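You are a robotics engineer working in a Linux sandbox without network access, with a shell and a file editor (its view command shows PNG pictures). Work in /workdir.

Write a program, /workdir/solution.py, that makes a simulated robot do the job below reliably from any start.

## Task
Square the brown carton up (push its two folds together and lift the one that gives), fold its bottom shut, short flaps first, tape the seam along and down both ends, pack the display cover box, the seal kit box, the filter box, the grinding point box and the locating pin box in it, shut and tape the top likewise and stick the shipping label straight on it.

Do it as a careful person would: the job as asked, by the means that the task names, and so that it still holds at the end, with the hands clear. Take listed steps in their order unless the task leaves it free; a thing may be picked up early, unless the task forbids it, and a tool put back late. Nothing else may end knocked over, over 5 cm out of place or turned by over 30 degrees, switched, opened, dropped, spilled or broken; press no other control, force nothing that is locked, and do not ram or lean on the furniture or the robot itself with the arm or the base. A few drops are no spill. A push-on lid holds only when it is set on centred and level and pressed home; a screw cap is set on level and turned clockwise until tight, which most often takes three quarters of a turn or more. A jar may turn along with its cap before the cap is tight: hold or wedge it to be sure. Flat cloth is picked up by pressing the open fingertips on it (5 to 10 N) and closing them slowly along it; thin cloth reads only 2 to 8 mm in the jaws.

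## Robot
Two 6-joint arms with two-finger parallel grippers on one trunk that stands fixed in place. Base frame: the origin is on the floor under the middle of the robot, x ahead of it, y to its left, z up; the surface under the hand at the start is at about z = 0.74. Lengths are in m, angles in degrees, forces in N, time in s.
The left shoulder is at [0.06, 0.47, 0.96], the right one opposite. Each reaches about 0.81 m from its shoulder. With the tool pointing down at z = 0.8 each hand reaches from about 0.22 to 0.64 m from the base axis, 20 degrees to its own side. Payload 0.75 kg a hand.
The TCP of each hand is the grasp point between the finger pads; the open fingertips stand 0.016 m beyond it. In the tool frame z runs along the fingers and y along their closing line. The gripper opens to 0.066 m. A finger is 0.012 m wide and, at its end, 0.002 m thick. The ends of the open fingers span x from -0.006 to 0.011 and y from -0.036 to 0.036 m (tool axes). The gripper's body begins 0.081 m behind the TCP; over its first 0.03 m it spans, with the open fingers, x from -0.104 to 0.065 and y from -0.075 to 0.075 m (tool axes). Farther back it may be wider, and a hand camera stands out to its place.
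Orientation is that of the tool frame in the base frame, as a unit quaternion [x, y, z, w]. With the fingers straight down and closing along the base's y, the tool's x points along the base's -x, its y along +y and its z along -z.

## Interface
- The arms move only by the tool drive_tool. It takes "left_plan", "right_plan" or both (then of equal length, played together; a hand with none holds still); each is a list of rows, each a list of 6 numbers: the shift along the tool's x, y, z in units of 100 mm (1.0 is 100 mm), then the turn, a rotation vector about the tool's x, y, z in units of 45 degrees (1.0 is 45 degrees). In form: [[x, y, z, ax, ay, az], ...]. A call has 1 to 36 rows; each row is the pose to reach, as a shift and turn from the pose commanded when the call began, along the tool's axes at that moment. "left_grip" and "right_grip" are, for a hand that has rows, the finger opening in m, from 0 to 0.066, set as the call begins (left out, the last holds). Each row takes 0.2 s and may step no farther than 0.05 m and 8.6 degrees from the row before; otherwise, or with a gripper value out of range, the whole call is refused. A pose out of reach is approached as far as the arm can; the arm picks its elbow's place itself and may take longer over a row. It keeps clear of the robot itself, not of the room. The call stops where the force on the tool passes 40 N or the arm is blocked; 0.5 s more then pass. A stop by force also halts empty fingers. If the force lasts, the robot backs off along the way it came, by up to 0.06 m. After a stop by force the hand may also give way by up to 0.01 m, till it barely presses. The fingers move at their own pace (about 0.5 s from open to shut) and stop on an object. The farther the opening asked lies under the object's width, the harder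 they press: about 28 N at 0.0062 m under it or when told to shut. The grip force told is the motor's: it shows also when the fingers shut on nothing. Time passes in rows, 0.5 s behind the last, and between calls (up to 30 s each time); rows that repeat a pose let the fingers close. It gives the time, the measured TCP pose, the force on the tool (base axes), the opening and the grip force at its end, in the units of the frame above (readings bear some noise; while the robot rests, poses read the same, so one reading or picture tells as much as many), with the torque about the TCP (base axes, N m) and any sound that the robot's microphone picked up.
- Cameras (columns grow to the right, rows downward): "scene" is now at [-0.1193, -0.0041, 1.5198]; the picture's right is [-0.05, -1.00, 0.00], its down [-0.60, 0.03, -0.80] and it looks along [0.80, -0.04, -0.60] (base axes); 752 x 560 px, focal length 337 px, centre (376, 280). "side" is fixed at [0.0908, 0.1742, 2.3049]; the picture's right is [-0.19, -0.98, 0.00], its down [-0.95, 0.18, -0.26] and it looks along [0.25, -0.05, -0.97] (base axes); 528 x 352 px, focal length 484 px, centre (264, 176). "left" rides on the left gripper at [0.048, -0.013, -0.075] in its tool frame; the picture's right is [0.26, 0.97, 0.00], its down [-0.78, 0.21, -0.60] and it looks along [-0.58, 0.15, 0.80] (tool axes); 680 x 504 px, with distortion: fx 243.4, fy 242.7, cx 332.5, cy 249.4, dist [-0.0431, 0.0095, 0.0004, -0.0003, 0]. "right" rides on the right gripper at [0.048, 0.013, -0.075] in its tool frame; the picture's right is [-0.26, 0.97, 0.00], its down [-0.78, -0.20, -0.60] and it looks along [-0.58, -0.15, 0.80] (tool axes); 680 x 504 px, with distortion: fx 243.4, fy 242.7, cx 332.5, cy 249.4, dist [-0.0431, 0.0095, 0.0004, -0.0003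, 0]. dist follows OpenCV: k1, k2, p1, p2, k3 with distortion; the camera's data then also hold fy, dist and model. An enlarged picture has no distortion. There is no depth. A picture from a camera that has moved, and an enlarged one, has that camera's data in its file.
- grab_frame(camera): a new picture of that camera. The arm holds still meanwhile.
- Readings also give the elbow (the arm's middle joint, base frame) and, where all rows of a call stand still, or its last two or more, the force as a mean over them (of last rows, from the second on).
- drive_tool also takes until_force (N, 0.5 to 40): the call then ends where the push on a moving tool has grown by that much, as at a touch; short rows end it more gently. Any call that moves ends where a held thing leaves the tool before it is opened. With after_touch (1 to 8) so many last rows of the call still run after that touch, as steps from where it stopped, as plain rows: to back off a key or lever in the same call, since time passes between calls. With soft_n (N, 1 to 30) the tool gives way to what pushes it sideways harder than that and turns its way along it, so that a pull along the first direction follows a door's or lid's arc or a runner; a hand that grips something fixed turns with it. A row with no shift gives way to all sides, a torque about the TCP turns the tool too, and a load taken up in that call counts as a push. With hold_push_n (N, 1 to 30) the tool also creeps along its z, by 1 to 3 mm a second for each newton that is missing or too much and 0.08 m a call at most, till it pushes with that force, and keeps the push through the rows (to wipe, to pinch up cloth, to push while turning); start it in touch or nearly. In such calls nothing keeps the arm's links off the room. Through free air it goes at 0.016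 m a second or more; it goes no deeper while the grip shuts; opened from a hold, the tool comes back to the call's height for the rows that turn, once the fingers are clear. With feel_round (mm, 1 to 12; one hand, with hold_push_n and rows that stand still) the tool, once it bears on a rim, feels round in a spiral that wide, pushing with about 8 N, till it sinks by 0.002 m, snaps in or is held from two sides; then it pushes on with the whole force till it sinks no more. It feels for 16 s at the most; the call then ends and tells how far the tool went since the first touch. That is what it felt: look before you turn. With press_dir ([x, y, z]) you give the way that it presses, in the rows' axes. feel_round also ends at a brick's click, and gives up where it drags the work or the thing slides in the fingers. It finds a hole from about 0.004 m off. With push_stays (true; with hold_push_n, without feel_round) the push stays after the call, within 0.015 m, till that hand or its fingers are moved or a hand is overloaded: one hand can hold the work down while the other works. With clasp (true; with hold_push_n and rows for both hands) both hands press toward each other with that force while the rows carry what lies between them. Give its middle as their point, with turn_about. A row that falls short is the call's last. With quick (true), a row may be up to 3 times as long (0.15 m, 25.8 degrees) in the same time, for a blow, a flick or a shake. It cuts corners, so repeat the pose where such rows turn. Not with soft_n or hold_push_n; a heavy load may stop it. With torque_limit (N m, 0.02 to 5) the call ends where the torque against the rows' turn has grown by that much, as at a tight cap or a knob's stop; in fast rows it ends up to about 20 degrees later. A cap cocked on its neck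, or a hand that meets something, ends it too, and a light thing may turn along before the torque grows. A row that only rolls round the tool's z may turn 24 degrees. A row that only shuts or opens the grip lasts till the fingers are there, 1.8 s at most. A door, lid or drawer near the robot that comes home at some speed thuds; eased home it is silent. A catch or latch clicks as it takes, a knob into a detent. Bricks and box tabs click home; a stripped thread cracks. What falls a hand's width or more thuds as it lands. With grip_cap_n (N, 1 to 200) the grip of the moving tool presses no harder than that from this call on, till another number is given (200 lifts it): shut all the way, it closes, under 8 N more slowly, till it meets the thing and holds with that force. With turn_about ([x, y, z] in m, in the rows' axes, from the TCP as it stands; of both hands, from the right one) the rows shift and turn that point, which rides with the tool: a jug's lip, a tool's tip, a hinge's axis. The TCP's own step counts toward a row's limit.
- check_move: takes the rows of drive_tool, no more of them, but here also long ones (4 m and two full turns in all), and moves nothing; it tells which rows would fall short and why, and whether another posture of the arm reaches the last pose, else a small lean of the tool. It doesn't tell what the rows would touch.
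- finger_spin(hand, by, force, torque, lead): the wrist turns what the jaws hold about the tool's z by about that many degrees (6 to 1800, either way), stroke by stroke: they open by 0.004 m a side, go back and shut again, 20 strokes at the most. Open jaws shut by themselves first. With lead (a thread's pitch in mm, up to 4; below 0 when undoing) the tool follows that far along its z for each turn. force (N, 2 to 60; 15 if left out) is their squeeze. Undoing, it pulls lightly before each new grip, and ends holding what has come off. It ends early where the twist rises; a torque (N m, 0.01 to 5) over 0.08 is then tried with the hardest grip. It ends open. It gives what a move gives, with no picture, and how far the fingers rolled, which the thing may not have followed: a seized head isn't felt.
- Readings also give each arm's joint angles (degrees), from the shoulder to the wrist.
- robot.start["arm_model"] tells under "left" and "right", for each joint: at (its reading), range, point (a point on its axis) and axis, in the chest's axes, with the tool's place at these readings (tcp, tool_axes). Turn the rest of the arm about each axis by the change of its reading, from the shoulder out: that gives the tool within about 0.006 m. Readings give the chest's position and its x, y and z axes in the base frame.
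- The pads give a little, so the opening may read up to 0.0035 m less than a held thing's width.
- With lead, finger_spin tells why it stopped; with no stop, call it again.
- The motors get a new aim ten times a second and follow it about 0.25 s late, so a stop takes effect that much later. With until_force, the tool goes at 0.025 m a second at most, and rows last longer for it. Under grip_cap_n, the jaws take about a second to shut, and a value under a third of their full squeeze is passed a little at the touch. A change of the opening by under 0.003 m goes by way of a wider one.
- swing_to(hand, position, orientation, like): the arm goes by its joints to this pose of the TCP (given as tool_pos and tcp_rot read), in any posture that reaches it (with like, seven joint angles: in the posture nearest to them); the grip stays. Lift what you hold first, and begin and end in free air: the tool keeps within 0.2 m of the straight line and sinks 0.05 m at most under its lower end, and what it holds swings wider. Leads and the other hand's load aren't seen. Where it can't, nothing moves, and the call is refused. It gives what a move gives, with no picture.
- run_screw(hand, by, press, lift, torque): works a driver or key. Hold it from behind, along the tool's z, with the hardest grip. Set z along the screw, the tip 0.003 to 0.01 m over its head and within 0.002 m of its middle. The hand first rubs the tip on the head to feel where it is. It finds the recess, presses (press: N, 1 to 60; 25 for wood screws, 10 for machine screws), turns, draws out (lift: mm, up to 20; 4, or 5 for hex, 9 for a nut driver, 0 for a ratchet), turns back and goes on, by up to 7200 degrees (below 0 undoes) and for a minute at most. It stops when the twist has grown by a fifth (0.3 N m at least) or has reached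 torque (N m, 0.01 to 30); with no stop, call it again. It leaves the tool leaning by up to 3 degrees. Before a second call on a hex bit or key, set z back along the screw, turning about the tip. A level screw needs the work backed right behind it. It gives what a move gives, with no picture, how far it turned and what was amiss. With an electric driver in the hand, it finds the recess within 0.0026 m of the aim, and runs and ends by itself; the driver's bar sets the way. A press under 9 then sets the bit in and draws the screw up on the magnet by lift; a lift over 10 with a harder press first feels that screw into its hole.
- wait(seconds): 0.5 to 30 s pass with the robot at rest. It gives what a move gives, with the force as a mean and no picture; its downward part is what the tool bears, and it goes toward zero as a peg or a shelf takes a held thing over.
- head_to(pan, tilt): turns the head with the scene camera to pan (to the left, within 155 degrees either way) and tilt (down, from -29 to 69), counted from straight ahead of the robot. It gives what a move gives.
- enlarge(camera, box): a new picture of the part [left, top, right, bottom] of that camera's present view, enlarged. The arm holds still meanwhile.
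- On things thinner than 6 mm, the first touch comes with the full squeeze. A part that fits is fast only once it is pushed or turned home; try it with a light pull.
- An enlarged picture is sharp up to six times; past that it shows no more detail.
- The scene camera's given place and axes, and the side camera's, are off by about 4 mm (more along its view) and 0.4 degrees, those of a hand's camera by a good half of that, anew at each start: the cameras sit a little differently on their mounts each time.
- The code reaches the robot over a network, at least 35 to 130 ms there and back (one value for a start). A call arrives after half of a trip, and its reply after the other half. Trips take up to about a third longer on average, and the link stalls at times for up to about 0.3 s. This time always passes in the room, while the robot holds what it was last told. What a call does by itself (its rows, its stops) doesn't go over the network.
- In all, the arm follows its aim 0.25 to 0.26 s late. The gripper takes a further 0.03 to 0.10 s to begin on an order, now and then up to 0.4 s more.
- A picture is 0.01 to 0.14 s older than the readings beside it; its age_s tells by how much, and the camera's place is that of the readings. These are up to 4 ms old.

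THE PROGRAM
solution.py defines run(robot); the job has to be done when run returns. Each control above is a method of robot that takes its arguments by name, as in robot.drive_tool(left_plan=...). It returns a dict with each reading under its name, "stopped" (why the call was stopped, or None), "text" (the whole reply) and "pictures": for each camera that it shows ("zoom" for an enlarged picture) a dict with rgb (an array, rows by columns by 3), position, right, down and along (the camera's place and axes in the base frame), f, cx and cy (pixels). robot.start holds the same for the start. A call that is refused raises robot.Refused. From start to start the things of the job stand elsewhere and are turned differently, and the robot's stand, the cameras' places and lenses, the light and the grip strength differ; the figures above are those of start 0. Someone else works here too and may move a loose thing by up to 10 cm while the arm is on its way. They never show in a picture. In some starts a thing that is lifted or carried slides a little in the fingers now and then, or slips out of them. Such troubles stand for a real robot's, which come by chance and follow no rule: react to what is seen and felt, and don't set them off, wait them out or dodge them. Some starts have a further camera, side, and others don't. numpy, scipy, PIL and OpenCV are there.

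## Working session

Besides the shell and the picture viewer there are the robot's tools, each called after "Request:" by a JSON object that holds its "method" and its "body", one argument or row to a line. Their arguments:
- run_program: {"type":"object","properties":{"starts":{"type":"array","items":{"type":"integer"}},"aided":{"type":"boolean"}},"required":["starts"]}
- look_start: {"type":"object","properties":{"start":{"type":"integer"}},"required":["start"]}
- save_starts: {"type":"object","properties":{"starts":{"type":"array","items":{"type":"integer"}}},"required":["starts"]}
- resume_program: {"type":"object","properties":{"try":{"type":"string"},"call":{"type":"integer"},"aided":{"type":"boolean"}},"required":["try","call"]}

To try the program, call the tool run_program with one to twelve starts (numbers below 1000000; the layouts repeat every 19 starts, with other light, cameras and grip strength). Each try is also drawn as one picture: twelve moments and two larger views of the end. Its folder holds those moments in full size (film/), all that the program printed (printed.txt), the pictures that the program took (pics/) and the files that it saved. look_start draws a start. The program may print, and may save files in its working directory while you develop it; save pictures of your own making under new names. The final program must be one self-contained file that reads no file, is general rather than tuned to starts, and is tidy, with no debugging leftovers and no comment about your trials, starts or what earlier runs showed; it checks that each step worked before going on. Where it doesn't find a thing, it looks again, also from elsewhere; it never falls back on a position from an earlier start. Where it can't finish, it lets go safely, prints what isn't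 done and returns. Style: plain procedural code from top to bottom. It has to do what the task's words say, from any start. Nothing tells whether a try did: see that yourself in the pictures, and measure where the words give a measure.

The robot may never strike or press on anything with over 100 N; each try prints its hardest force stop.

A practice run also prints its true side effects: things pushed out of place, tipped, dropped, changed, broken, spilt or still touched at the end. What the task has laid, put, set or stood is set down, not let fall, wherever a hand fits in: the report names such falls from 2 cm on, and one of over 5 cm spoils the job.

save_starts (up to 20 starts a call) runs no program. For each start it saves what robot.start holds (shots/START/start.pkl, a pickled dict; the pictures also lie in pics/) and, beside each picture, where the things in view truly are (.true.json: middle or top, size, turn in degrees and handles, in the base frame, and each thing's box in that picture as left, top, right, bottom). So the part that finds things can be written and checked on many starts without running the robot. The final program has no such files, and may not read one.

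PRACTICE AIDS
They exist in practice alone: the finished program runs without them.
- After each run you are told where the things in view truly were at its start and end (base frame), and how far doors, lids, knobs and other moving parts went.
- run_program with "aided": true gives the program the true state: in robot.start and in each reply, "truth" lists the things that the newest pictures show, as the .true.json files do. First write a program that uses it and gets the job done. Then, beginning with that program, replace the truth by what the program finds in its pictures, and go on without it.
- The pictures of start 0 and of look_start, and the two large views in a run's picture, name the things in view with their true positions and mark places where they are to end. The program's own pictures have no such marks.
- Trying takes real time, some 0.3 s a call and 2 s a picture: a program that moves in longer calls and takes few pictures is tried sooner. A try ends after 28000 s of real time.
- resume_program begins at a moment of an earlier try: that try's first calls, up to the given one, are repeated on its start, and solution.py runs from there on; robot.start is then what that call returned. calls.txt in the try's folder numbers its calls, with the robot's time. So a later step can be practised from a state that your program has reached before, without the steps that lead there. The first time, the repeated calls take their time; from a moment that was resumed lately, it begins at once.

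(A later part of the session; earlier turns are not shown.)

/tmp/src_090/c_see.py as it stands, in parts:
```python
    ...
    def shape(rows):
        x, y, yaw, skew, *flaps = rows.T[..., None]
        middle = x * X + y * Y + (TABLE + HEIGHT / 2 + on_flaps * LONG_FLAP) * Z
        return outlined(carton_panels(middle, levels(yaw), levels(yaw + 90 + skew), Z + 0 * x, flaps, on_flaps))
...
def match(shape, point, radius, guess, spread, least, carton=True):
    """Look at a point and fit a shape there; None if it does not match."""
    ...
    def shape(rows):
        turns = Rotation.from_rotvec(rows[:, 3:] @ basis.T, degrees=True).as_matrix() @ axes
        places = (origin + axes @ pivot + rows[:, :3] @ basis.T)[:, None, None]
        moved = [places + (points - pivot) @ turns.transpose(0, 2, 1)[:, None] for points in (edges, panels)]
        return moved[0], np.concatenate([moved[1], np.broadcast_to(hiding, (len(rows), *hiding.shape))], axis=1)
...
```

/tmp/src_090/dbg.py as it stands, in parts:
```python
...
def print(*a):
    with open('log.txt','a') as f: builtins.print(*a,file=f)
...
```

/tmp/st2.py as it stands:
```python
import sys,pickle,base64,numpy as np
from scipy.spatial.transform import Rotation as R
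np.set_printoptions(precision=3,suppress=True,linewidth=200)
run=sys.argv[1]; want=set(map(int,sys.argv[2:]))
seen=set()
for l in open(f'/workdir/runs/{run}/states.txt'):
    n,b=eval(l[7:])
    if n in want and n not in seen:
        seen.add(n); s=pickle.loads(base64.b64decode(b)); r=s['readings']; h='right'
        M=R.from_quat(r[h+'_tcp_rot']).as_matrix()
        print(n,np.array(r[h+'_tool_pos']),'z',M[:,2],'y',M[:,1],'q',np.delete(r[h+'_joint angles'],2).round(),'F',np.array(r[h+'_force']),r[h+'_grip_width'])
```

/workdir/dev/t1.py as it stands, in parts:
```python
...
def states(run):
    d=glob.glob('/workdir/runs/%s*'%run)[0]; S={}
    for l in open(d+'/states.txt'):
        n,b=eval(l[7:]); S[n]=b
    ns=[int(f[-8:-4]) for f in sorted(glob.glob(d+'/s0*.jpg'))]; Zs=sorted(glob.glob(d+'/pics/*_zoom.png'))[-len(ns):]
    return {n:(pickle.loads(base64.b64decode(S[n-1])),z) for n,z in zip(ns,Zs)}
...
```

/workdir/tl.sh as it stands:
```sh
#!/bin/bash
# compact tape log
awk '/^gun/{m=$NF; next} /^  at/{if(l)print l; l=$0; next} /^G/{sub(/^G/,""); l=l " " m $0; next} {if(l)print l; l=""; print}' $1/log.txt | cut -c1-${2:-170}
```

```bash
cd /workdir; python3 - <<'E'
import cv2,numpy as np
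ims=[cv2.imread(f'runs/090_start{s}/s{n:04d}.jpg') for s,n in((61,236),(66,63),(74,99),(74,111),(74,130),(74,146))]
ims=[cv2.resize(i,(640,int(640*i.shape[0]/i.shape[1]))) for i in ims]
cv2.imwrite('/tmp/a.png',np.vstack([np.hstack(ims[:3]),np.hstack(ims[3:])]))
E
```

```text
(no output)
```

View /tmp/a.png

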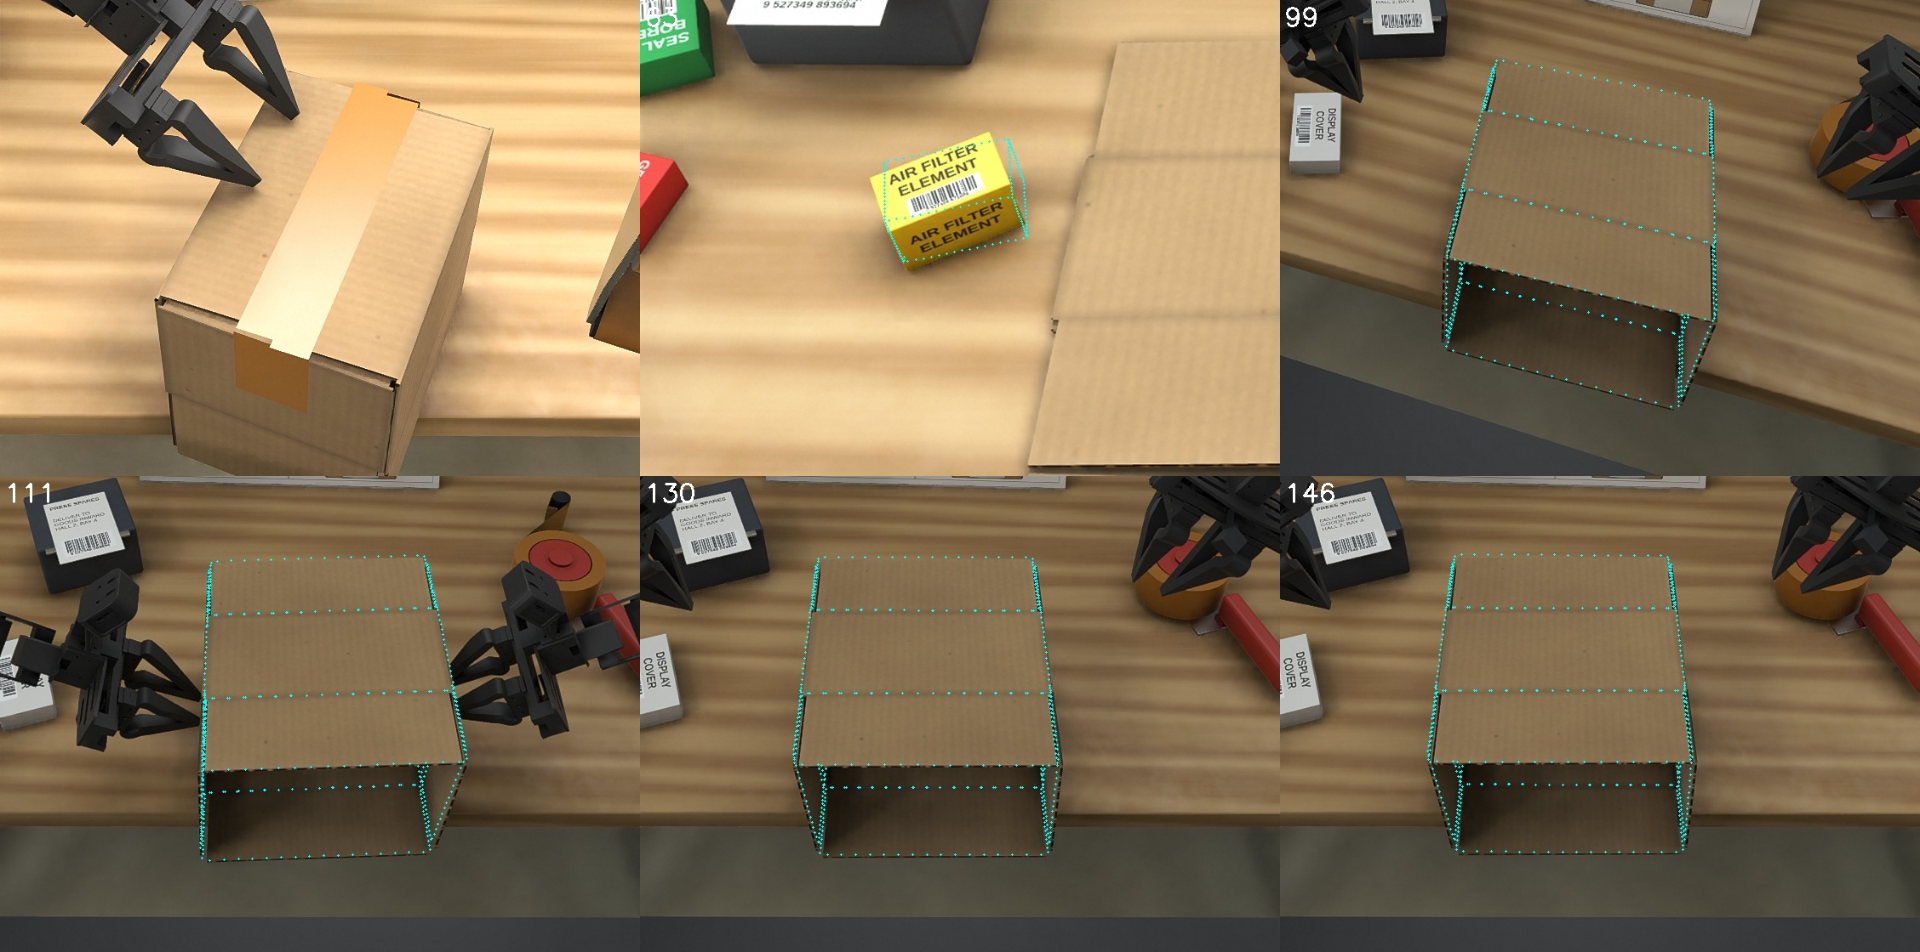

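```bash
cd /workdir; python3 - <<'E'
import glob,re,numpy as np
for d in sorted(glob.glob('runs/089_*')+glob.glob('runs/090_*')):
    o={}
    for l in open(d+'/log.txt'):
        m=re.match(r'(match|block \w+|under hand|gun) \[(.*)\] ([\d.]+)',l)
        if m:
            k=m[1].split()[0]+str(len(m[2].split())); o.setdefault(k,[]).append(float(m[3]))
    print(d[5:],' '.join(f"{k}:{np.sort(v)[:4].round(2).tolist()}".replace(' ','').replace('0.','.') for k,v in sorted(o.items()) if k!='match6' ))
E
./tl.sh runs/090_start63 170 | awk '/MARK packing/{p=1} p' | head -64
```

```text
089_start41 block3:[.14,.18,.2,.55] gun6:[.21,.33,.33,.33] match3:[.24] match4:[.3,.31] match8:[.25,.26,.27,.28] under3:[.56,.58,.58,.61]
089_start43 block3:[.19,.23,.58,.61] gun6:[.28,.28,.29,.3] match3:[.22,.23] match4:[.29,.3] match8:[.25,.25,.25,.26]
089_start44 block3:[.18,.57,.58,.61] gun6:[.05,.06,.07,.13] match3:[.23] match4:[.28,.28] match8:[.09,.19,.2,.2]
089_start47 block3:[.19,.55,.57,.63] gun6:[.34,.36,.37,.37] match3:[.24] match4:[.27,.28] match8:[.11,.21,.21,.22]
089_start48 block3:[.6,.61,.61,.61] gun6:[.16,.21,.34,.35] match3:[.26] match4:[.29,.29] match8:[.22,.23,.25,.27] under3:[.51,.59,.59,.6]
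089_start50 block3:[.18,.2,.55,.59] gun6:[.36,.37,.37,.37] match3:[.24] match4:[.3,.3] match8:[.23,.24,.24,.24]
089_start51 block3:[.18,.18,.18,.56] gun6:[.29,.35,.36,.36] match3:[.24] match4:[.3,.3] match8:[.24,.25,.25,.26] under3:[.4,.4,.5,.5]
089_start52 block3:[.18,.56,.57,.6] gun6:[.21,.32,.32,.33] match3:[.24] match4:[.26,.27,.3,.3] match8:[.21,.23,.24,.25] under3:[.58,.6,.6,.63]
089_start53 block3:[.56,.57,.58,.58] gun6:[.34,.34,.34,.35] match3:[.25] match4:[.29,.3] match8:[.24,.24,.25,.25] under3:[.55,.57,.58,.6]
089_start54 block3:[.18,.18,.58,.58] gun6:[.35,.36,.36,.37] match3:[.23] match4:[.29,.29] match8:[.22,.23,.24,.24] under3:[.47,.49,.5,.52]
089_start55 block3:[.18,.2,.61,.61] gun6:[.33,.34,.34,.34] match3:[.24] match4:[.26,.28] match8:[.09,.09,.1,.1] under3:[.47,.55,.59,.6]
089_start56 block3:[.18,.19,.58,.58] gun6:[.22,.28,.31,.31] match3:[.24] match4:[.3,.3] match8:[.25,.26,.26,.26] under3:[.54,.57,.58,.62]
090_start57 block3:[.19,.19,.56,.56] gun6:[.31,.31,.32,.32] match3:[.24,.24] match4:[.3,.31] match8:[.23,.26,.27,.27] under3:[.52,.53,.57,.64]
090_start58 block3:[.18,.19,.56,.56] gun6:[.33,.34,.34,.35] match3:[.23] match4:[.28,.29] match8:[.22,.24,.24,.24] under3:[.45,.53,.54,.58]
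090_start59 block3:[.57,.58,.59,.59] gun6:[.33,.33,.34,.34] match3:[.24] match4:[.27,.28] match8:[.22,.24,.25,.25] under3:[.58,.59,.61,.62]
090_start60 block3:[.19,.19,.53,.55] gun6:[.33,.34,.34,.35] match3:[.23] match4:[.24,.25] match8:[.21,.23,.23,.23] under3:[.55,.59,.6,.6]
090_start61 block3:[.19,.19,.52,.6] gun6:[.25,.32,.33,.33] match3:[.24] match4:[.31,.32] match8:[.24,.24,.25,.25]
090_start62 block3:[.17,.18,.28,.58] gun6:[.37,.37,.37,.38] match3:[.23] match4:[.22,.22,.22,.23] match8:[.2,.21,.23,.24] under3:[.52,.58,.59,.61]
090_start63 block3:[.56,.56,.58,.58] gun6:[.08,.18,.33,.34] match3:[.24] match4:[.29,.3] match8:[.21,.21,.23,.24] under3:[.53,.57,.57,.58]
090_start64 block3:[.12,.12,.18,.18] gun6:[.35,.35,.35,.35] match3:[.25] match4:[.31,.31] match8:[.24,.26,.27,.27] under3:[.56,.6,.61,.63]
090_start65 block3:[.18,.18,.44,.44] gun6:[.35,.36,.36,.36] match3:[.15] match4:[.27,.28] match8:[.21,.22,.23,.23] under3:[.47,.52,.52,.54]
090_start66 block3:[.13,.14,.21,.22]
090_start69 block3:[.17,.18,.2,.57] gun6:[.35,.35,.36,.36] match3:[.23] match4:[.3,.3] match8:[.22,.26,.26,.26] under3:[.57,.58,.61,.64]
090_start74 block3:[.19,.24,.59,.6] match3:[.22] match4:[.11,.12,.13,.14]
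MARK packing 365 t 500.6
 
match [  0.3904   0.0138 -25.3348   1.6324  -3.6342  -1.1738 -68.0091 -68.1586] 0.303
155 l tip [0.315 0.054 0.799] err [ 8.  2. -2.] rot [-0.1 -0.2  0.4] F [2. 1. 2.] w 0.0 q [ 61.  33.  90.  -6.  50. -49.]
155 r tip [ 0.462 -0.021  0.796] err [-12.   4.  -4.] rot [-0.7  0.7  1.3] F [-3.  3.  6.] w 0.0 q [ 46.  55.  51.   8.  65. -23.]
 
match [  0.3896   0.0136 -25.472    2.1143  86.2922  85.7766 -64.437  -67.9988] 0.374
MARK short 381 t 537.8
90 l tip [0.397 0.031 0.846] err [-3. -5. -1.] rot [-0.4  0.2 -0.5] F [-1. -1. 11.] w 0.0 q [ 37.  38.  86.  56.  53. -12.]
90 r tip [ 0.378 -0.008  0.847] err [-1.  1.  0.] rot [0.2 0.1 0.2] F [-1. -1. 13.] w 0.0 q [ 41.  37.  85.  56.  50. -10.]
 
match [  0.3853   0.0091 -22.5383   3.5853  89.9702  90.0866  90.2384  89.2688] 0.306
MARK shutting the top 393 t 558.9
 
match [-0.0027  0.0018  0.      0.      0.      5.4861] 0.448
hub off [0.009 0.125]
MARK gun 406 t 578.9
 0.39 h -157 -3 20 r87 y-1 n-3 | None | tw-2 dr46 0.43 s -154 -5 23 r88 y2 n-4 | None | tw0 dr47
  at -145 -27 -> -146 -27  0.4 h -146 -0 -27 r90 y0 n-3 | None | tw0 dr47
  at -126 -27 -> -107 -26 rip 0.4 h -130 -5 -31 r85 y-3 n-1 | None | tw-6 dr46
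  at -126 -27 -> -113 -27  0.38 h -134 10 -29 r86 y-9 n2 | None | tw-16 dr42
  at -126 -34 -> -129 -33  0.38 h -132 3 -34 r89 y-1 n-1 | None | tw-18 dr41
  at -126 -40 -> -132 -37  0.38 h -132 1 -38 r89 y-0 n-2 | None | tw-18 dr41
  at -126 -46 -> -132 -41 rip 0.38 h -132 -1 -41 r89 y0 n-2 | None | tw-18 dr41
  at -126 -27 -> -131 -25 rip
  at -126 -5 -> -131 -5 rip 0.38 h -131 1 -5 r90 y0 n-2 | None | tw-18 dr40
  at -126 -2 -> -128 6  0.38 h -127 -3 6 r88 y-0 n-3 | None | tw-18 dr40
  at -126 13 -> -116 15 rip 0.38 h -83 -8 23 r99 y9 n-1 | None | tw-5 dr41
match [  0.3846   0.0086 -22.5069   3.7131  90.099   90.0558  90.2695  89.1504] 0.271
  at -95 16 -> -85 18  0.38 h -85 -0 18 r89 y-1 n-2 | None | tw-5 dr40 0.41 s -82 -0 19 r90 y-1 n-2 | None | tw-4 dr40
  at -90 12 -> -80 11 rip 0.37 h -66 11 15 r89 y3 n2 | None | tw0 dr36
  at -70 12 -> -62 16 rip 0.38 h -61 11 16 r76 y2 n2 | None | tw1 dr31
  at -45 12 -> -39 15 rip 0.38 h -43 10 16 r74 y-0 n2 | None | tw-0 dr27
match [  0.3867   0.0081 -22.6669   2.4367  90.0186  90.0564  90.3366  89.0115] 0.303
 
MARK aside 441 t 616.3
  at -15 12 -> -10 14 rip
  at 15 12 -> 19 14 rip
  at 40 12 -> 45 14 rip
  at 65 12 -> 73 13 rip 0.39 h 71 10 14 r75 y0 n1 | None | tw-1 dr24
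  SHORT 447 ["right hand out of reach, approached as far as the arm can: row 3 (row 3: the arm can't take that pose from this posture; short by 0.007 m and 3.0 degrees)"]
  at 90 12 -> 80 14  0.38 h 81 8 14 r75 y-0 n-0 | None | tw-1 dr24
  SHORT 449 ["right hand out of reach, approached as far as the arm can: row 1 (row 1: the arm can't take that pose from this posture; short by 0.016 m and 2.0 degrees)"]
  at 90 12 -> 82 14  0.39 h 82 8 14 r75 y-0 n-0 | None | tw-1 dr24
STOP 451 drive_tool stopped in row 6 (left hand): the force on the tool passed its limit at 41 N (the readings are from after the stop); the commanded pose is now the mea
  SHORT 451 ['stopped in row 6 (left hand): the force on the tool passed its limit at 41 N (the readings are from after the stop); the commanded pose is now the measured 
  at 90 12 -> 87 16 rip
  at 87 16 -> 86 19 
   453 heard: snap
  at 87 177 -> 84 192 snap
STRIP FAILED
match [  0.3863   0.0078 -22.5583   2.3922  90.0587  90.0201  89.6426  89.8615] 0.278
TAPED False
MARK taped 455 t 636.1
match [-0.0024  0.0017  0.      0.      0.      5.65  ] 0.452
match [-0.0023  0.0016  0.      0.      0.      5.5545] 0.45
hub off [0.008 0.125]
MARK gun 479 t 676.2
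 0.39 h -154 -14 23 r87 y-1 n-5 | None | tw-2 dr48 0.42 s -151 -16 24 r88 y2 n-6 | None | tw0 dr49
  at -145 -27 -> -144 -26  0.4 h -143 -1 -26 r90 y-0 n-2 | None | tw0 dr49
  at -126 -27 -> -105 -28 rip 0.39 h -128 -7 -32 r85 y-2 n-2 | None | tw-6 dr49
  at -126 -27 -> -107 -30  0.38 h -119 5 -32 r88 y-7 n0 | None | tw-13 dr46
  at -126 -34 -> -118 -36  0.39 h -118 -1 -36 r91 y-0 n-1 | None | tw-13 dr46
  at -126 -40 -> -117 -41  0.39 h -118 -3 -41 r91 y0 n-2 | None | tw-13 dr46
```

```bash
cd /workdir; awk '/MARK spread/{p=1} /MARK packing/{p=0} p' runs/090_start65/log.txt | cut -c1-150 | grep -v "^ *$" | head -70
```

```text
MARK spread 272 t 368.0
block white [  0.281    0.3554 -37.3436] 0.59
display cover box cost 6 0 0 0 0.058
under hand [-0.0022  0.0004  2.5101] 0.47
grip l tip [0.279 0.356 0.75 ] err [-0. -0. -1.] rot [ 0.2 -0.   0.5] F [1. 0. 7.] w 0.0575 q [ 28.  13. 142.  -0.  25.  -6.]
up l tip [0.279 0.356 0.94 ] err [ 0.  0. -3.] rot [0.  0.1 0.1] F [ 1. -0. -4.] w 0.0575 q [ 28. -16. 128.   0.  69.  -7.]
put l tip [0.385 0.008 0.757] err [-1. -0. -0.] rot [-0.5 -0.2  0.4] F [ 1. -1.  1.] w 0.0575 q [ 55.  57.  53.   0.  70. -60.]
MARK display cover box 289 t 390.2
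block green [ 0.4062  0.3111 20.576 ] 0.65
seal kit box cost 16 15 15 5 0.05
under hand [-0.0008  0.0032  2.0742] 0.52
grip l tip [0.406 0.317 0.749] err [-1.  2. -3.] rot [0.1 0.3 0.1] F [-1.  1.  3.] w 0.049 q [  31.   24.  123.  -27.   27. -102.]
up l tip [0.407 0.318 0.945] err [-0.  3.  0.] rot [-0.2  0.3  0.2] F [-0.  0. -4.] w 0.049 q [  31.    0.  111.  -13.   61. -121.]
put l tip [ 0.455 -0.008  0.76 ] err [ 2. -0.  0.] rot [-0.  -0.2  0.4] F [-1.  2.  2.] w 0.049 q [  55.   60.   49.  -13.   61. -146.]
MARK seal kit box 307 t 413.9
block yellow [  0.2746   0.503  167.1068] 0.61
filter box cost 1 0 0 0 0.036
under hand [-0.0019  0.0029  2.6611] 0.55
  SHORT 315 ["left hand out of reach, approached as far as the arm can: row 4 (row 4: the arm would meet the robot's body; short by 0.009 m and 0.0 de
LANDED ON BOX
block yellow [  0.2745   0.503  -12.8984] 0.61
filter box cost 1 0 0 0 0.036
under hand [-0.002   0.003   2.6394] 0.55
  SHORT 325 ["left hand out of reach, approached as far as the arm can: row 4 (row 4: the arm would meet the robot's body; short by 0.01 m and 0.0 deg
LANDED ON BOX
block yellow [  0.2746   0.503  167.0999] 0.62
filter box cost 1 0 0 0 0.036
under hand [-0.002   0.0031  2.6822] 0.55
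  SHORT 334 ["left hand out of reach, approached as far as the arm can: row 3 (row 3: the arm would meet the robot's body; short by 0.007 m and 0.0 de
LANDED ON BOX
block yellow [  0.2746   0.5029 -12.8958] 0.61
filter box cost 1 0 0 0 0.036
under hand [-0.0019  0.0029  2.6891] 0.55
  SHORT 344 ["left hand out of reach, approached as far as the arm can: row 3 (row 3: the arm would meet the robot's body; short by 0.008 m and 0.0 de
LANDED ON BOX
block yellow [  0.2746   0.5029 -12.8982] 0.61
filter box cost 1 0 0 0 0.036
under hand [-0.002   0.0028  2.7161] 0.54
  SHORT 354 ["left hand out of reach, approached as far as the arm can: row 4 (row 4: the arm would meet the robot's body; short by 0.011 m and 0.0 de
LANDED ON BOX
block yellow [  0.2745   0.5029 -12.9002] 0.61
filter box cost 1 0 0 0 0.036
under hand [-0.0021  0.0031  2.6014] 0.55
  SHORT 363 ["left hand out of reach, approached as far as the arm can: row 4 (row 4: the arm would meet the robot's body; short by 0.004 m and 0.0 de
grip l tip [0.275 0.51  0.766] err [-0. -0. -0.] rot [-0.1  0.1 -0. ] F [2. 1. 6.] w 0.035 q [-11.   5. 150.   0.  25. 159.]
up l tip [0.268 0.512 0.941] err [-5.  1. -2.] rot [-0.   0.7 -0.1] F [ 1.  0. -2.] w 0.035 q [-12. -25. 134.  -0.  71. 158.]
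put l tip [0.403 0.041 0.798] err [3. 3. 5.] rot [ 0.  -0.2  0.6] F [-2.  3.  8.] w 0.0348 q [ 51.  49.  61.  -0.  70. 116.]
MARK filter box 373 t 496.9
block red [ 0.5409 -0.3494 34.7592] 0.18
block red [ 0.3908  0.4116 67.367 ] 0.58
grinding point box cost 19 15 15 -5 0.045
under hand [-0.0019  0.0033  2.6784] 0.52
grip l tip [0.391 0.418 0.749] err [ 1.  1. -0.] rot [ 0.1 -0.2  0.1] F [0. 0. 3.] w 0.044 q [ 19.  23. 126. -28.  34. -67.]
up l tip [0.39  0.418 0.941] err [ 0.  1. -3.] rot [-0.2  0.3 -0.2] F [ 1. -0. -4.] w 0.044 q [ 19.  -2. 114. -16.  69. -85.]
put l tip [0.327 0.053 0.76 ] err [-3.  2.  3.] rot [ 0.5 -0.  -0.4] F [-6.  8.  5.] w 0.044 q [56. 56. 57.  3. 83. 30.]
MARK grinding point box 391 t 519.9
block blue [ 0.261  -0.4995 26.4788] 0.67
locating pin box cost 0 0 0 0 0.04
under hand [-0.0025 -0.0009 -1.235 ] 0.61
grip r tip [ 0.256 -0.499  0.756] err [-2.  1.  1.] rot [-0.1  0.5  0.3] F [-1. -1.  2.] w 0.0 q [ -8.   7. 152.  -0.  22. -33.]
up r tip [ 0.257 -0.499  0.941] err [-2.  1. -2.] rot [-0.2  0.2  0.4] F [ 0.  0. -3.] w 0.0 q [ -7. -26. 136.  -0.  71. -33.]
block blue [ 0.2238 -0.5514 26.7971] 0.44
locating pin box cost 1 0 0 0 0.04
under hand [-0.0025 -0.0006 -0.8999] 0.59
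  SHORT 410 ["right hand out of reach, approached as far as the arm can: row 2 (row 2: the arm would meet the robot's body; short by 0.01 m and 0.0 de
LANDED ON BOX
block blue [ 0.2237 -0.5514 26.812 ] 0.44
locating pin box cost 1 0 0 0 0.04
under hand [-0.0026 -0.0008 -0.7416] 0.58
  SHORT 420 ["right hand out of reach, approached as far as the arm can: row 2 (row 2: the arm would meet the robot's body; short by 0.009 m and 0.0 d
```

```bash
cd /workdir; python3 /tmp/st2.py 090_start63 $(seq 436 452) | awk '!s[$2$3$4]++' | cut -c1-150; cat > /tmp/q5.py <<'E'
import sys,pickle,base64,glob,numpy as np
for d in sorted(glob.glob('/workdir/runs/090_*')):
    o=[];cur=None
    for l in open(d+'/states.txt'):
        n,b=eval(l[7:]); s=pickle.loads(base64.b64decode(b))
        if s['right'].get('load') and 'carton' in s:
            q=np.delete(s['readings']['right_joint angles'],2)
            if cur is None: cur=[99,0,0,0]
            if abs(q[4])<cur[0]: cur=[abs(q[4]),n,q[3],s['bottom up']]
        elif cur: o.append(cur); cur=None
    print(d[-7:],' '.join('%s q5 %.0f q4 %.0f @%d;'%('B' if c[3] else 'T',c[0],c[2],c[1]) for c in o))
E
python3 /tmp/q5.py;  ./tl.sh runs/090_start63 130 | awk '/MARK gun 479/{p=1} p' | sed -n 7,200p | grep -v "^match \[-0.00\|hub off" | head -90
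```

```text
436 [ 0.439 -0.009  1.048] z [ 0.4    0.727 -0.559] y [-0.915  0.352 -0.197] q [ 46.  17.  87.  31.  24. -50.] F [5.1 4.1 4.7] 0.022
438 [ 0.419 -0.001  1.048] z [ 0.387  0.778 -0.495] y [-0.922  0.33  -0.201] q [ 48.  15.  92.  45.  19. -65.] F [5.9 4.2 4.1] 0.022
440 [ 0.418 -0.001  1.047] z [ 0.386  0.779 -0.494] y [-0.922  0.333 -0.196] q [ 48.  15.  92.  46.  19. -65.] F [5.4 3.2 3.7] 0.022
442 [0.395 0.007 1.048] z [ 0.393  0.811 -0.434] y [-0.919  0.35  -0.179] q [ 51.  13.  98.  64.  13. -80.] F [5.7 3.2 3.9] 0.022
443 [0.367 0.018 1.047] z [ 0.394  0.81  -0.434] y [-0.919  0.351 -0.181] q [ 55.  12. 100.  59.  10. -75.] F [5.2 2.7 2.3] 0.022
444 [0.344 0.026 1.045] z [ 0.393  0.805 -0.444] y [-0.919  0.351 -0.179] q [ 58.  11. 101.  43.   7. -57.] F [5.3 4.8 2. ] 0.022
445 [0.322 0.034 1.043] z [ 0.407  0.794 -0.452] y [-0.913  0.367 -0.178] q [ 62.  10. 102.   5.   5. -17.] F [2.8 4.1 3. ] 0.022
447 [0.315 0.036 1.043] z [ 0.418  0.799 -0.434] y [-0.908  0.376 -0.182] q [ 64.  10. 103. -20.   3.   8.] F [1.2 3.  0.1] 0.022
449 [0.314 0.037 1.043] z [ 0.417  0.804 -0.424] y [-0.909  0.374 -0.186] q [ 64.  10. 103. -28.   2.  17.] F [2.1 3.4 2.7] 0.022
451 [0.28  0.053 1.043] z [ 0.486  0.791 -0.371] y [-0.859  0.354 -0.371] q [  71.   11.  104. -103.   12.   85.] F [0.2 0.6 1.9] 0.022
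452 [0.283 0.053 1.046] z [ 0.497  0.791 -0.357] y [-0.854  0.372 -0.365] q [  71.   11.  104. -105.   13.   87.] F [-0.1 -2.  -3.3] 0.022
start57 B q5 37 q4 -14 @216; T q5 30 q4 -13 @457;
start58 B q5 32 q4 -100 @224; T q5 26 q4 -12 @442;
start59 B q5 32 q4 -89 @227; T q5 19 q4 -28 @439;
start60 B q5 42 q4 -74 @226; T q5 24 q4 -106 @473;
start61 B q5 28 q4 -23 @201; B q5 32 q4 -15 @302; B q5 19 q4 -44 @429; B q5 22 q4 -65 @524;
start62 B q5 46 q4 -82 @232; T q5 16 q4 -15 @442;
start63 B q5 17 q4 -31 @198; T q5 2 q4 -28 @449; T q5 30 q4 10 @516; T q5 17 q4 5 @578; T q5 16 q4 -41 @643;
start64 B q5 30 q4 -53 @228; T q5 15 q4 -6 @435;
start65 B q5 35 q4 -4 @154; T q5 20 q4 -11 @548;
start66 
start69 B q5 36 q4 -7 @195; T q5 17 q4 -7 @446;
start74 
  at -126 -40 -> -117 -41  0.39 h -118 -3 -41 r91 y0 n-2 | None | tw-13 dr46
  at -126 -46 -> -119 -45  0.39 h -118 -2 -46 r91 y0 n-2 | None | tw-13 dr46
  at -126 -52 -> -118 -51  0.39 h -117 -1 -50 r91 y0 n-2 | None | tw-13 dr46
  at -126 -27 -> -117 -30 rip
  at -126 -5 -> -117 -7  0.39 h -116 -2 -7 r91 y-0 n-2 | None | tw-13 dr46
  at -126 -2 -> -118 0  0.39 h -115 -5 0 r89 y1 n-3 | None | tw-12 dr47
  at -126 13 -> -117 12  0.41 h -92 -9 16 r96 y5 n-3 | None | tw-3 dr48
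match [  0.3747   0.0157 -25.2922   2.4417  90.0595  90.007   89.7489  89.6513] 0.25
  at -95 16 -> -85 17  0.4 h -84 -1 16 r89 y-0 n-2 | None | tw-3 dr48 0.4 s -85 -3 17 r88 y-0 n-2 | None | tw-3 dr48
  at -90 12 -> -81 12 snap, rip 0.39 h -74 7 13 r87 y1 n1 | None | tw-1 dr45
  at -70 12 -> -62 14 rip 0.39 h -62 7 15 r76 y2 n0 | None | tw-0 dr43
  at -45 12 -> -36 14 rip 0.38 h -37 3 14 r76 y0 n-1 | None | tw-0 dr41
  at -37 14 -> -38 20 
   517 heard: snap
  at -37 177 -> -37 177 snap
STRIP FAILED
match [  0.3749   0.0154 -25.3513   2.234   90.0036  89.9438  89.6673  89.7595] 0.269
TAPED False
MARK taped 519 t 717.9
MARK gun 542 t 756.8
 0.39 h -158 1 20 r87 y-1 n-3 | None | tw-2 dr45 0.43 s -157 -2 21 r88 y2 n-4 | None | tw-0 dr46
  at -145 -27 -> -145 -26  0.4 h -144 -0 -26 r90 y-0 n-2 | None | tw-0 dr46
  at -126 -27 -> -108 -26 rip 0.4 h -131 -2 -31 r85 y-3 n-2 | None | tw-7 dr45
  at -126 -27 -> -102 -29  0.37 h -120 12 -31 r87 y-9 n2 | None | tw-16 dr42
  at -126 -34 -> -119 -36  0.38 h -119 5 -35 r90 y-2 n-1 | None | tw-17 dr40
  at -126 -40 -> -121 -40  0.38 h -118 -4 -40 r91 y2 n-3 | None | tw-16 dr41
  at -126 -46 -> -119 -46  0.39 h -118 -4 -46 r91 y1 n-3 | None | tw-15 dr42
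  at -126 -52 -> -118 -52  0.38 h -118 -3 -52 r91 y0 n-2 | None | tw-14 dr42
  at -126 -27 -> -117 -29 snap, rip, snap, rip
  at -126 -5 -> -117 -7  0.39 h -117 -2 -7 r91 y0 n-2 | None | tw-14 dr43
  at -126 -2 -> -120 3  0.38 h -112 -4 4 r91 y0 n-3 | None | tw-12 dr43
  at -126 13 -> -110 12  0.4 h -103 -4 13 r91 y0 n-2 | None | tw-10 dr43
match [  0.3621   0.0251 -29.1182   2.3455  90.0068  90.0042  89.6996  89.9199] 0.244
  at -95 16 -> -84 18  0.38 h -85 -3 18 r89 y-0 n-2 | None | tw-10 dr44 0.4 s -83 -5 18 r89 y0 n-3 | None | tw-10 dr44
  at -90 12 -> -76 7 snap, rip 0.38 h -54 10 12 r92 y6 n3 | None | tw-1 dr39
  at -70 12 -> -57 13  0.37 h -50 10 14 r78 y3 n1 | None | tw2 dr36
  at -45 12 -> -34 13 rip 0.39 h -38 9 15 r75 y0 n1 | None | tw1 dr33
  at -38 15 -> -36 17 
   579 heard: snap
  at -38 177 -> -39 177 snap
STRIP FAILED
match [  0.3621   0.0251 -28.9556   2.3279  90.0159  90.0224  89.531   89.7062] 0.267
TAPED False
MARK taped 581 t 798.9
MARK gun 605 t 839.1
 0.39 h -157 -3 23 r87 y-1 n-3 | None | tw-3 dr46 0.43 s -158 -5 24 r87 y2 n-4 | None | tw-1 dr47
  at -145 -27 -> -145 -26  0.4 h -144 -2 -26 r90 y-0 n-2 | None | tw-1 dr47
  at -126 -27 -> -110 -26 rip 0.41 h -132 -1 -30 r85 y-3 n-2 | None | tw-8 dr46
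  at -126 -27 -> -106 -28  0.37 h -127 16 -31 r87 y-9 n2 | None | tw-18 dr42
  at -126 -34 -> -126 -36  0.38 h -127 5 -36 r90 y-2 n-1 | None | tw-19 dr40
  at -126 -40 -> -127 -40  0.38 h -126 0 -40 r91 y1 n-2 | None | tw-19 dr40
  at -126 -46 -> -126 -43  0.38 h -126 -1 -43 r91 y1 n-2 | None | tw-19 dr40
  at -126 -52 -> -126 -50  0.38 h -126 -2 -50 r91 y2 n-2 | None | tw-19 dr41
  at -126 -27 -> -126 -30 rip
  at -126 -5 -> -126 -5 rip 0.37 h -125 -1 -5 r90 y1 n-2 | None | tw-18 dr41
  at -126 -2 -> -125 3  0.37 h -120 -4 3 r90 y2 n-3 | None | tw-16 dr42
  at -126 13 -> -118 13  0.39 h -101 1 16 r94 y3 n-1 | None | tw-11 dr42
match [  0.3596   0.0404 -35.8844   2.0945  90.0364  89.9628  89.6153  89.5825] 0.255
  at -95 16 -> -86 17  0.38 h -85 1 17 r89 y-1 n-2 | None | tw-11 dr41 0.39 s -82 -1 19 r90 y-0 n-2 | None | tw-10 dr42
  at -90 12 -> -81 5 rip 0.36 h -50 12 13 r95 y8 n5 | None | tw2 dr36
  at -70 12 -> -54 13 rip 0.37 h -47 10 15 r79 y3 n1 | None | tw5 dr33
  at -45 12 -> -36 15  0.37 h -38 9 15 r75 y1 n0 | None | tw4 dr30
match [  0.3594   0.04   -35.895    2.2052  90.0061  90.0007  89.9227  89.8462] 0.211
 
MARK aside 642 t 873.8
  at -15 12 -> -11 14 rip
  at 15 12 -> 15 13 rip
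  at 40 12 -> 40 12 rip
  at 65 12 -> 65 12 rip 0.38 h 49 7 15 r70 y-1 n1 | None | tw-1 dr27
  at 90 12 -> 84 13 rip 0.38 h 82 6 14 r74 y-1 n0 | None | tw-2 dr25
  at 90 12 -> 94 15  0.39 h 89 5 20 r48 y-1 n0 | None | tw-4 dr22
  at 90 12 -> 94 6 rip 0.38 h 81 6 23 r25 y-2 n2 | None | tw-12 dr21
  at 106 12 -> 99 13 rip 0.36 h 92 4 24 r26 y-1 n1 | None | tw-16 dr19
  at 116 14 -> 118 16  0.37 h 174 -14 -33 r53 y4 n-9 | None | tw9 dr22
  at 130 10 -> 127 11  0.37 h 128 0 10 r30 y-2 n-1 | None | tw9 dr21
  at 126 -6 -> 126 -5  0.38 h 126 -0 -5 r30 y-2 n-0 | None | tw9 dr21
  at 126 -6 -> 116 -7  0.37 h 119 0 -9 r30 y-1 n-1 | None | tw10 dr21
  at 126 -6 -> 116 -6 rip 0.36 h 118 -1 -9 r30 y-1 n-1 | None | tw11 dr21
  at 126 -6 -> 114 -6 rip 0.36 h 118 -1 -10 r30 y-1 n-1 | None | tw13 dr21
  at 126 -27 -> 113 -25 rip 0.34 h 116 5 -29 r29 y3 n-2 | None | tw14 dr19
  at 126 -27 -> 113 -27  0.35 h 115 2 -31 r30 y0 n-1 | None | tw16 dr19
  at 126 -34 -> 114 -36  0.34 h 115 -1 -37 r29 y-1 n-0 | None | tw16 dr19
  at 126 -40 -> 113 -40 snap, rip 0.34 h 115 -2 -42 r30 y-1 n-0 | None | tw17 dr19
near wall -0.04 True
  at 126 -40 -> 115 -38 
   677 heard: snap
  at 126 -40 -> 115 -39 snap
  at 160 -40 -> 163 -40 
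  at 170 157 -> 170 157 
match [  0.3588   0.0409 -35.3362  -0.0049  90.0122  89.954   89.3263  89.3182] 0.238
```

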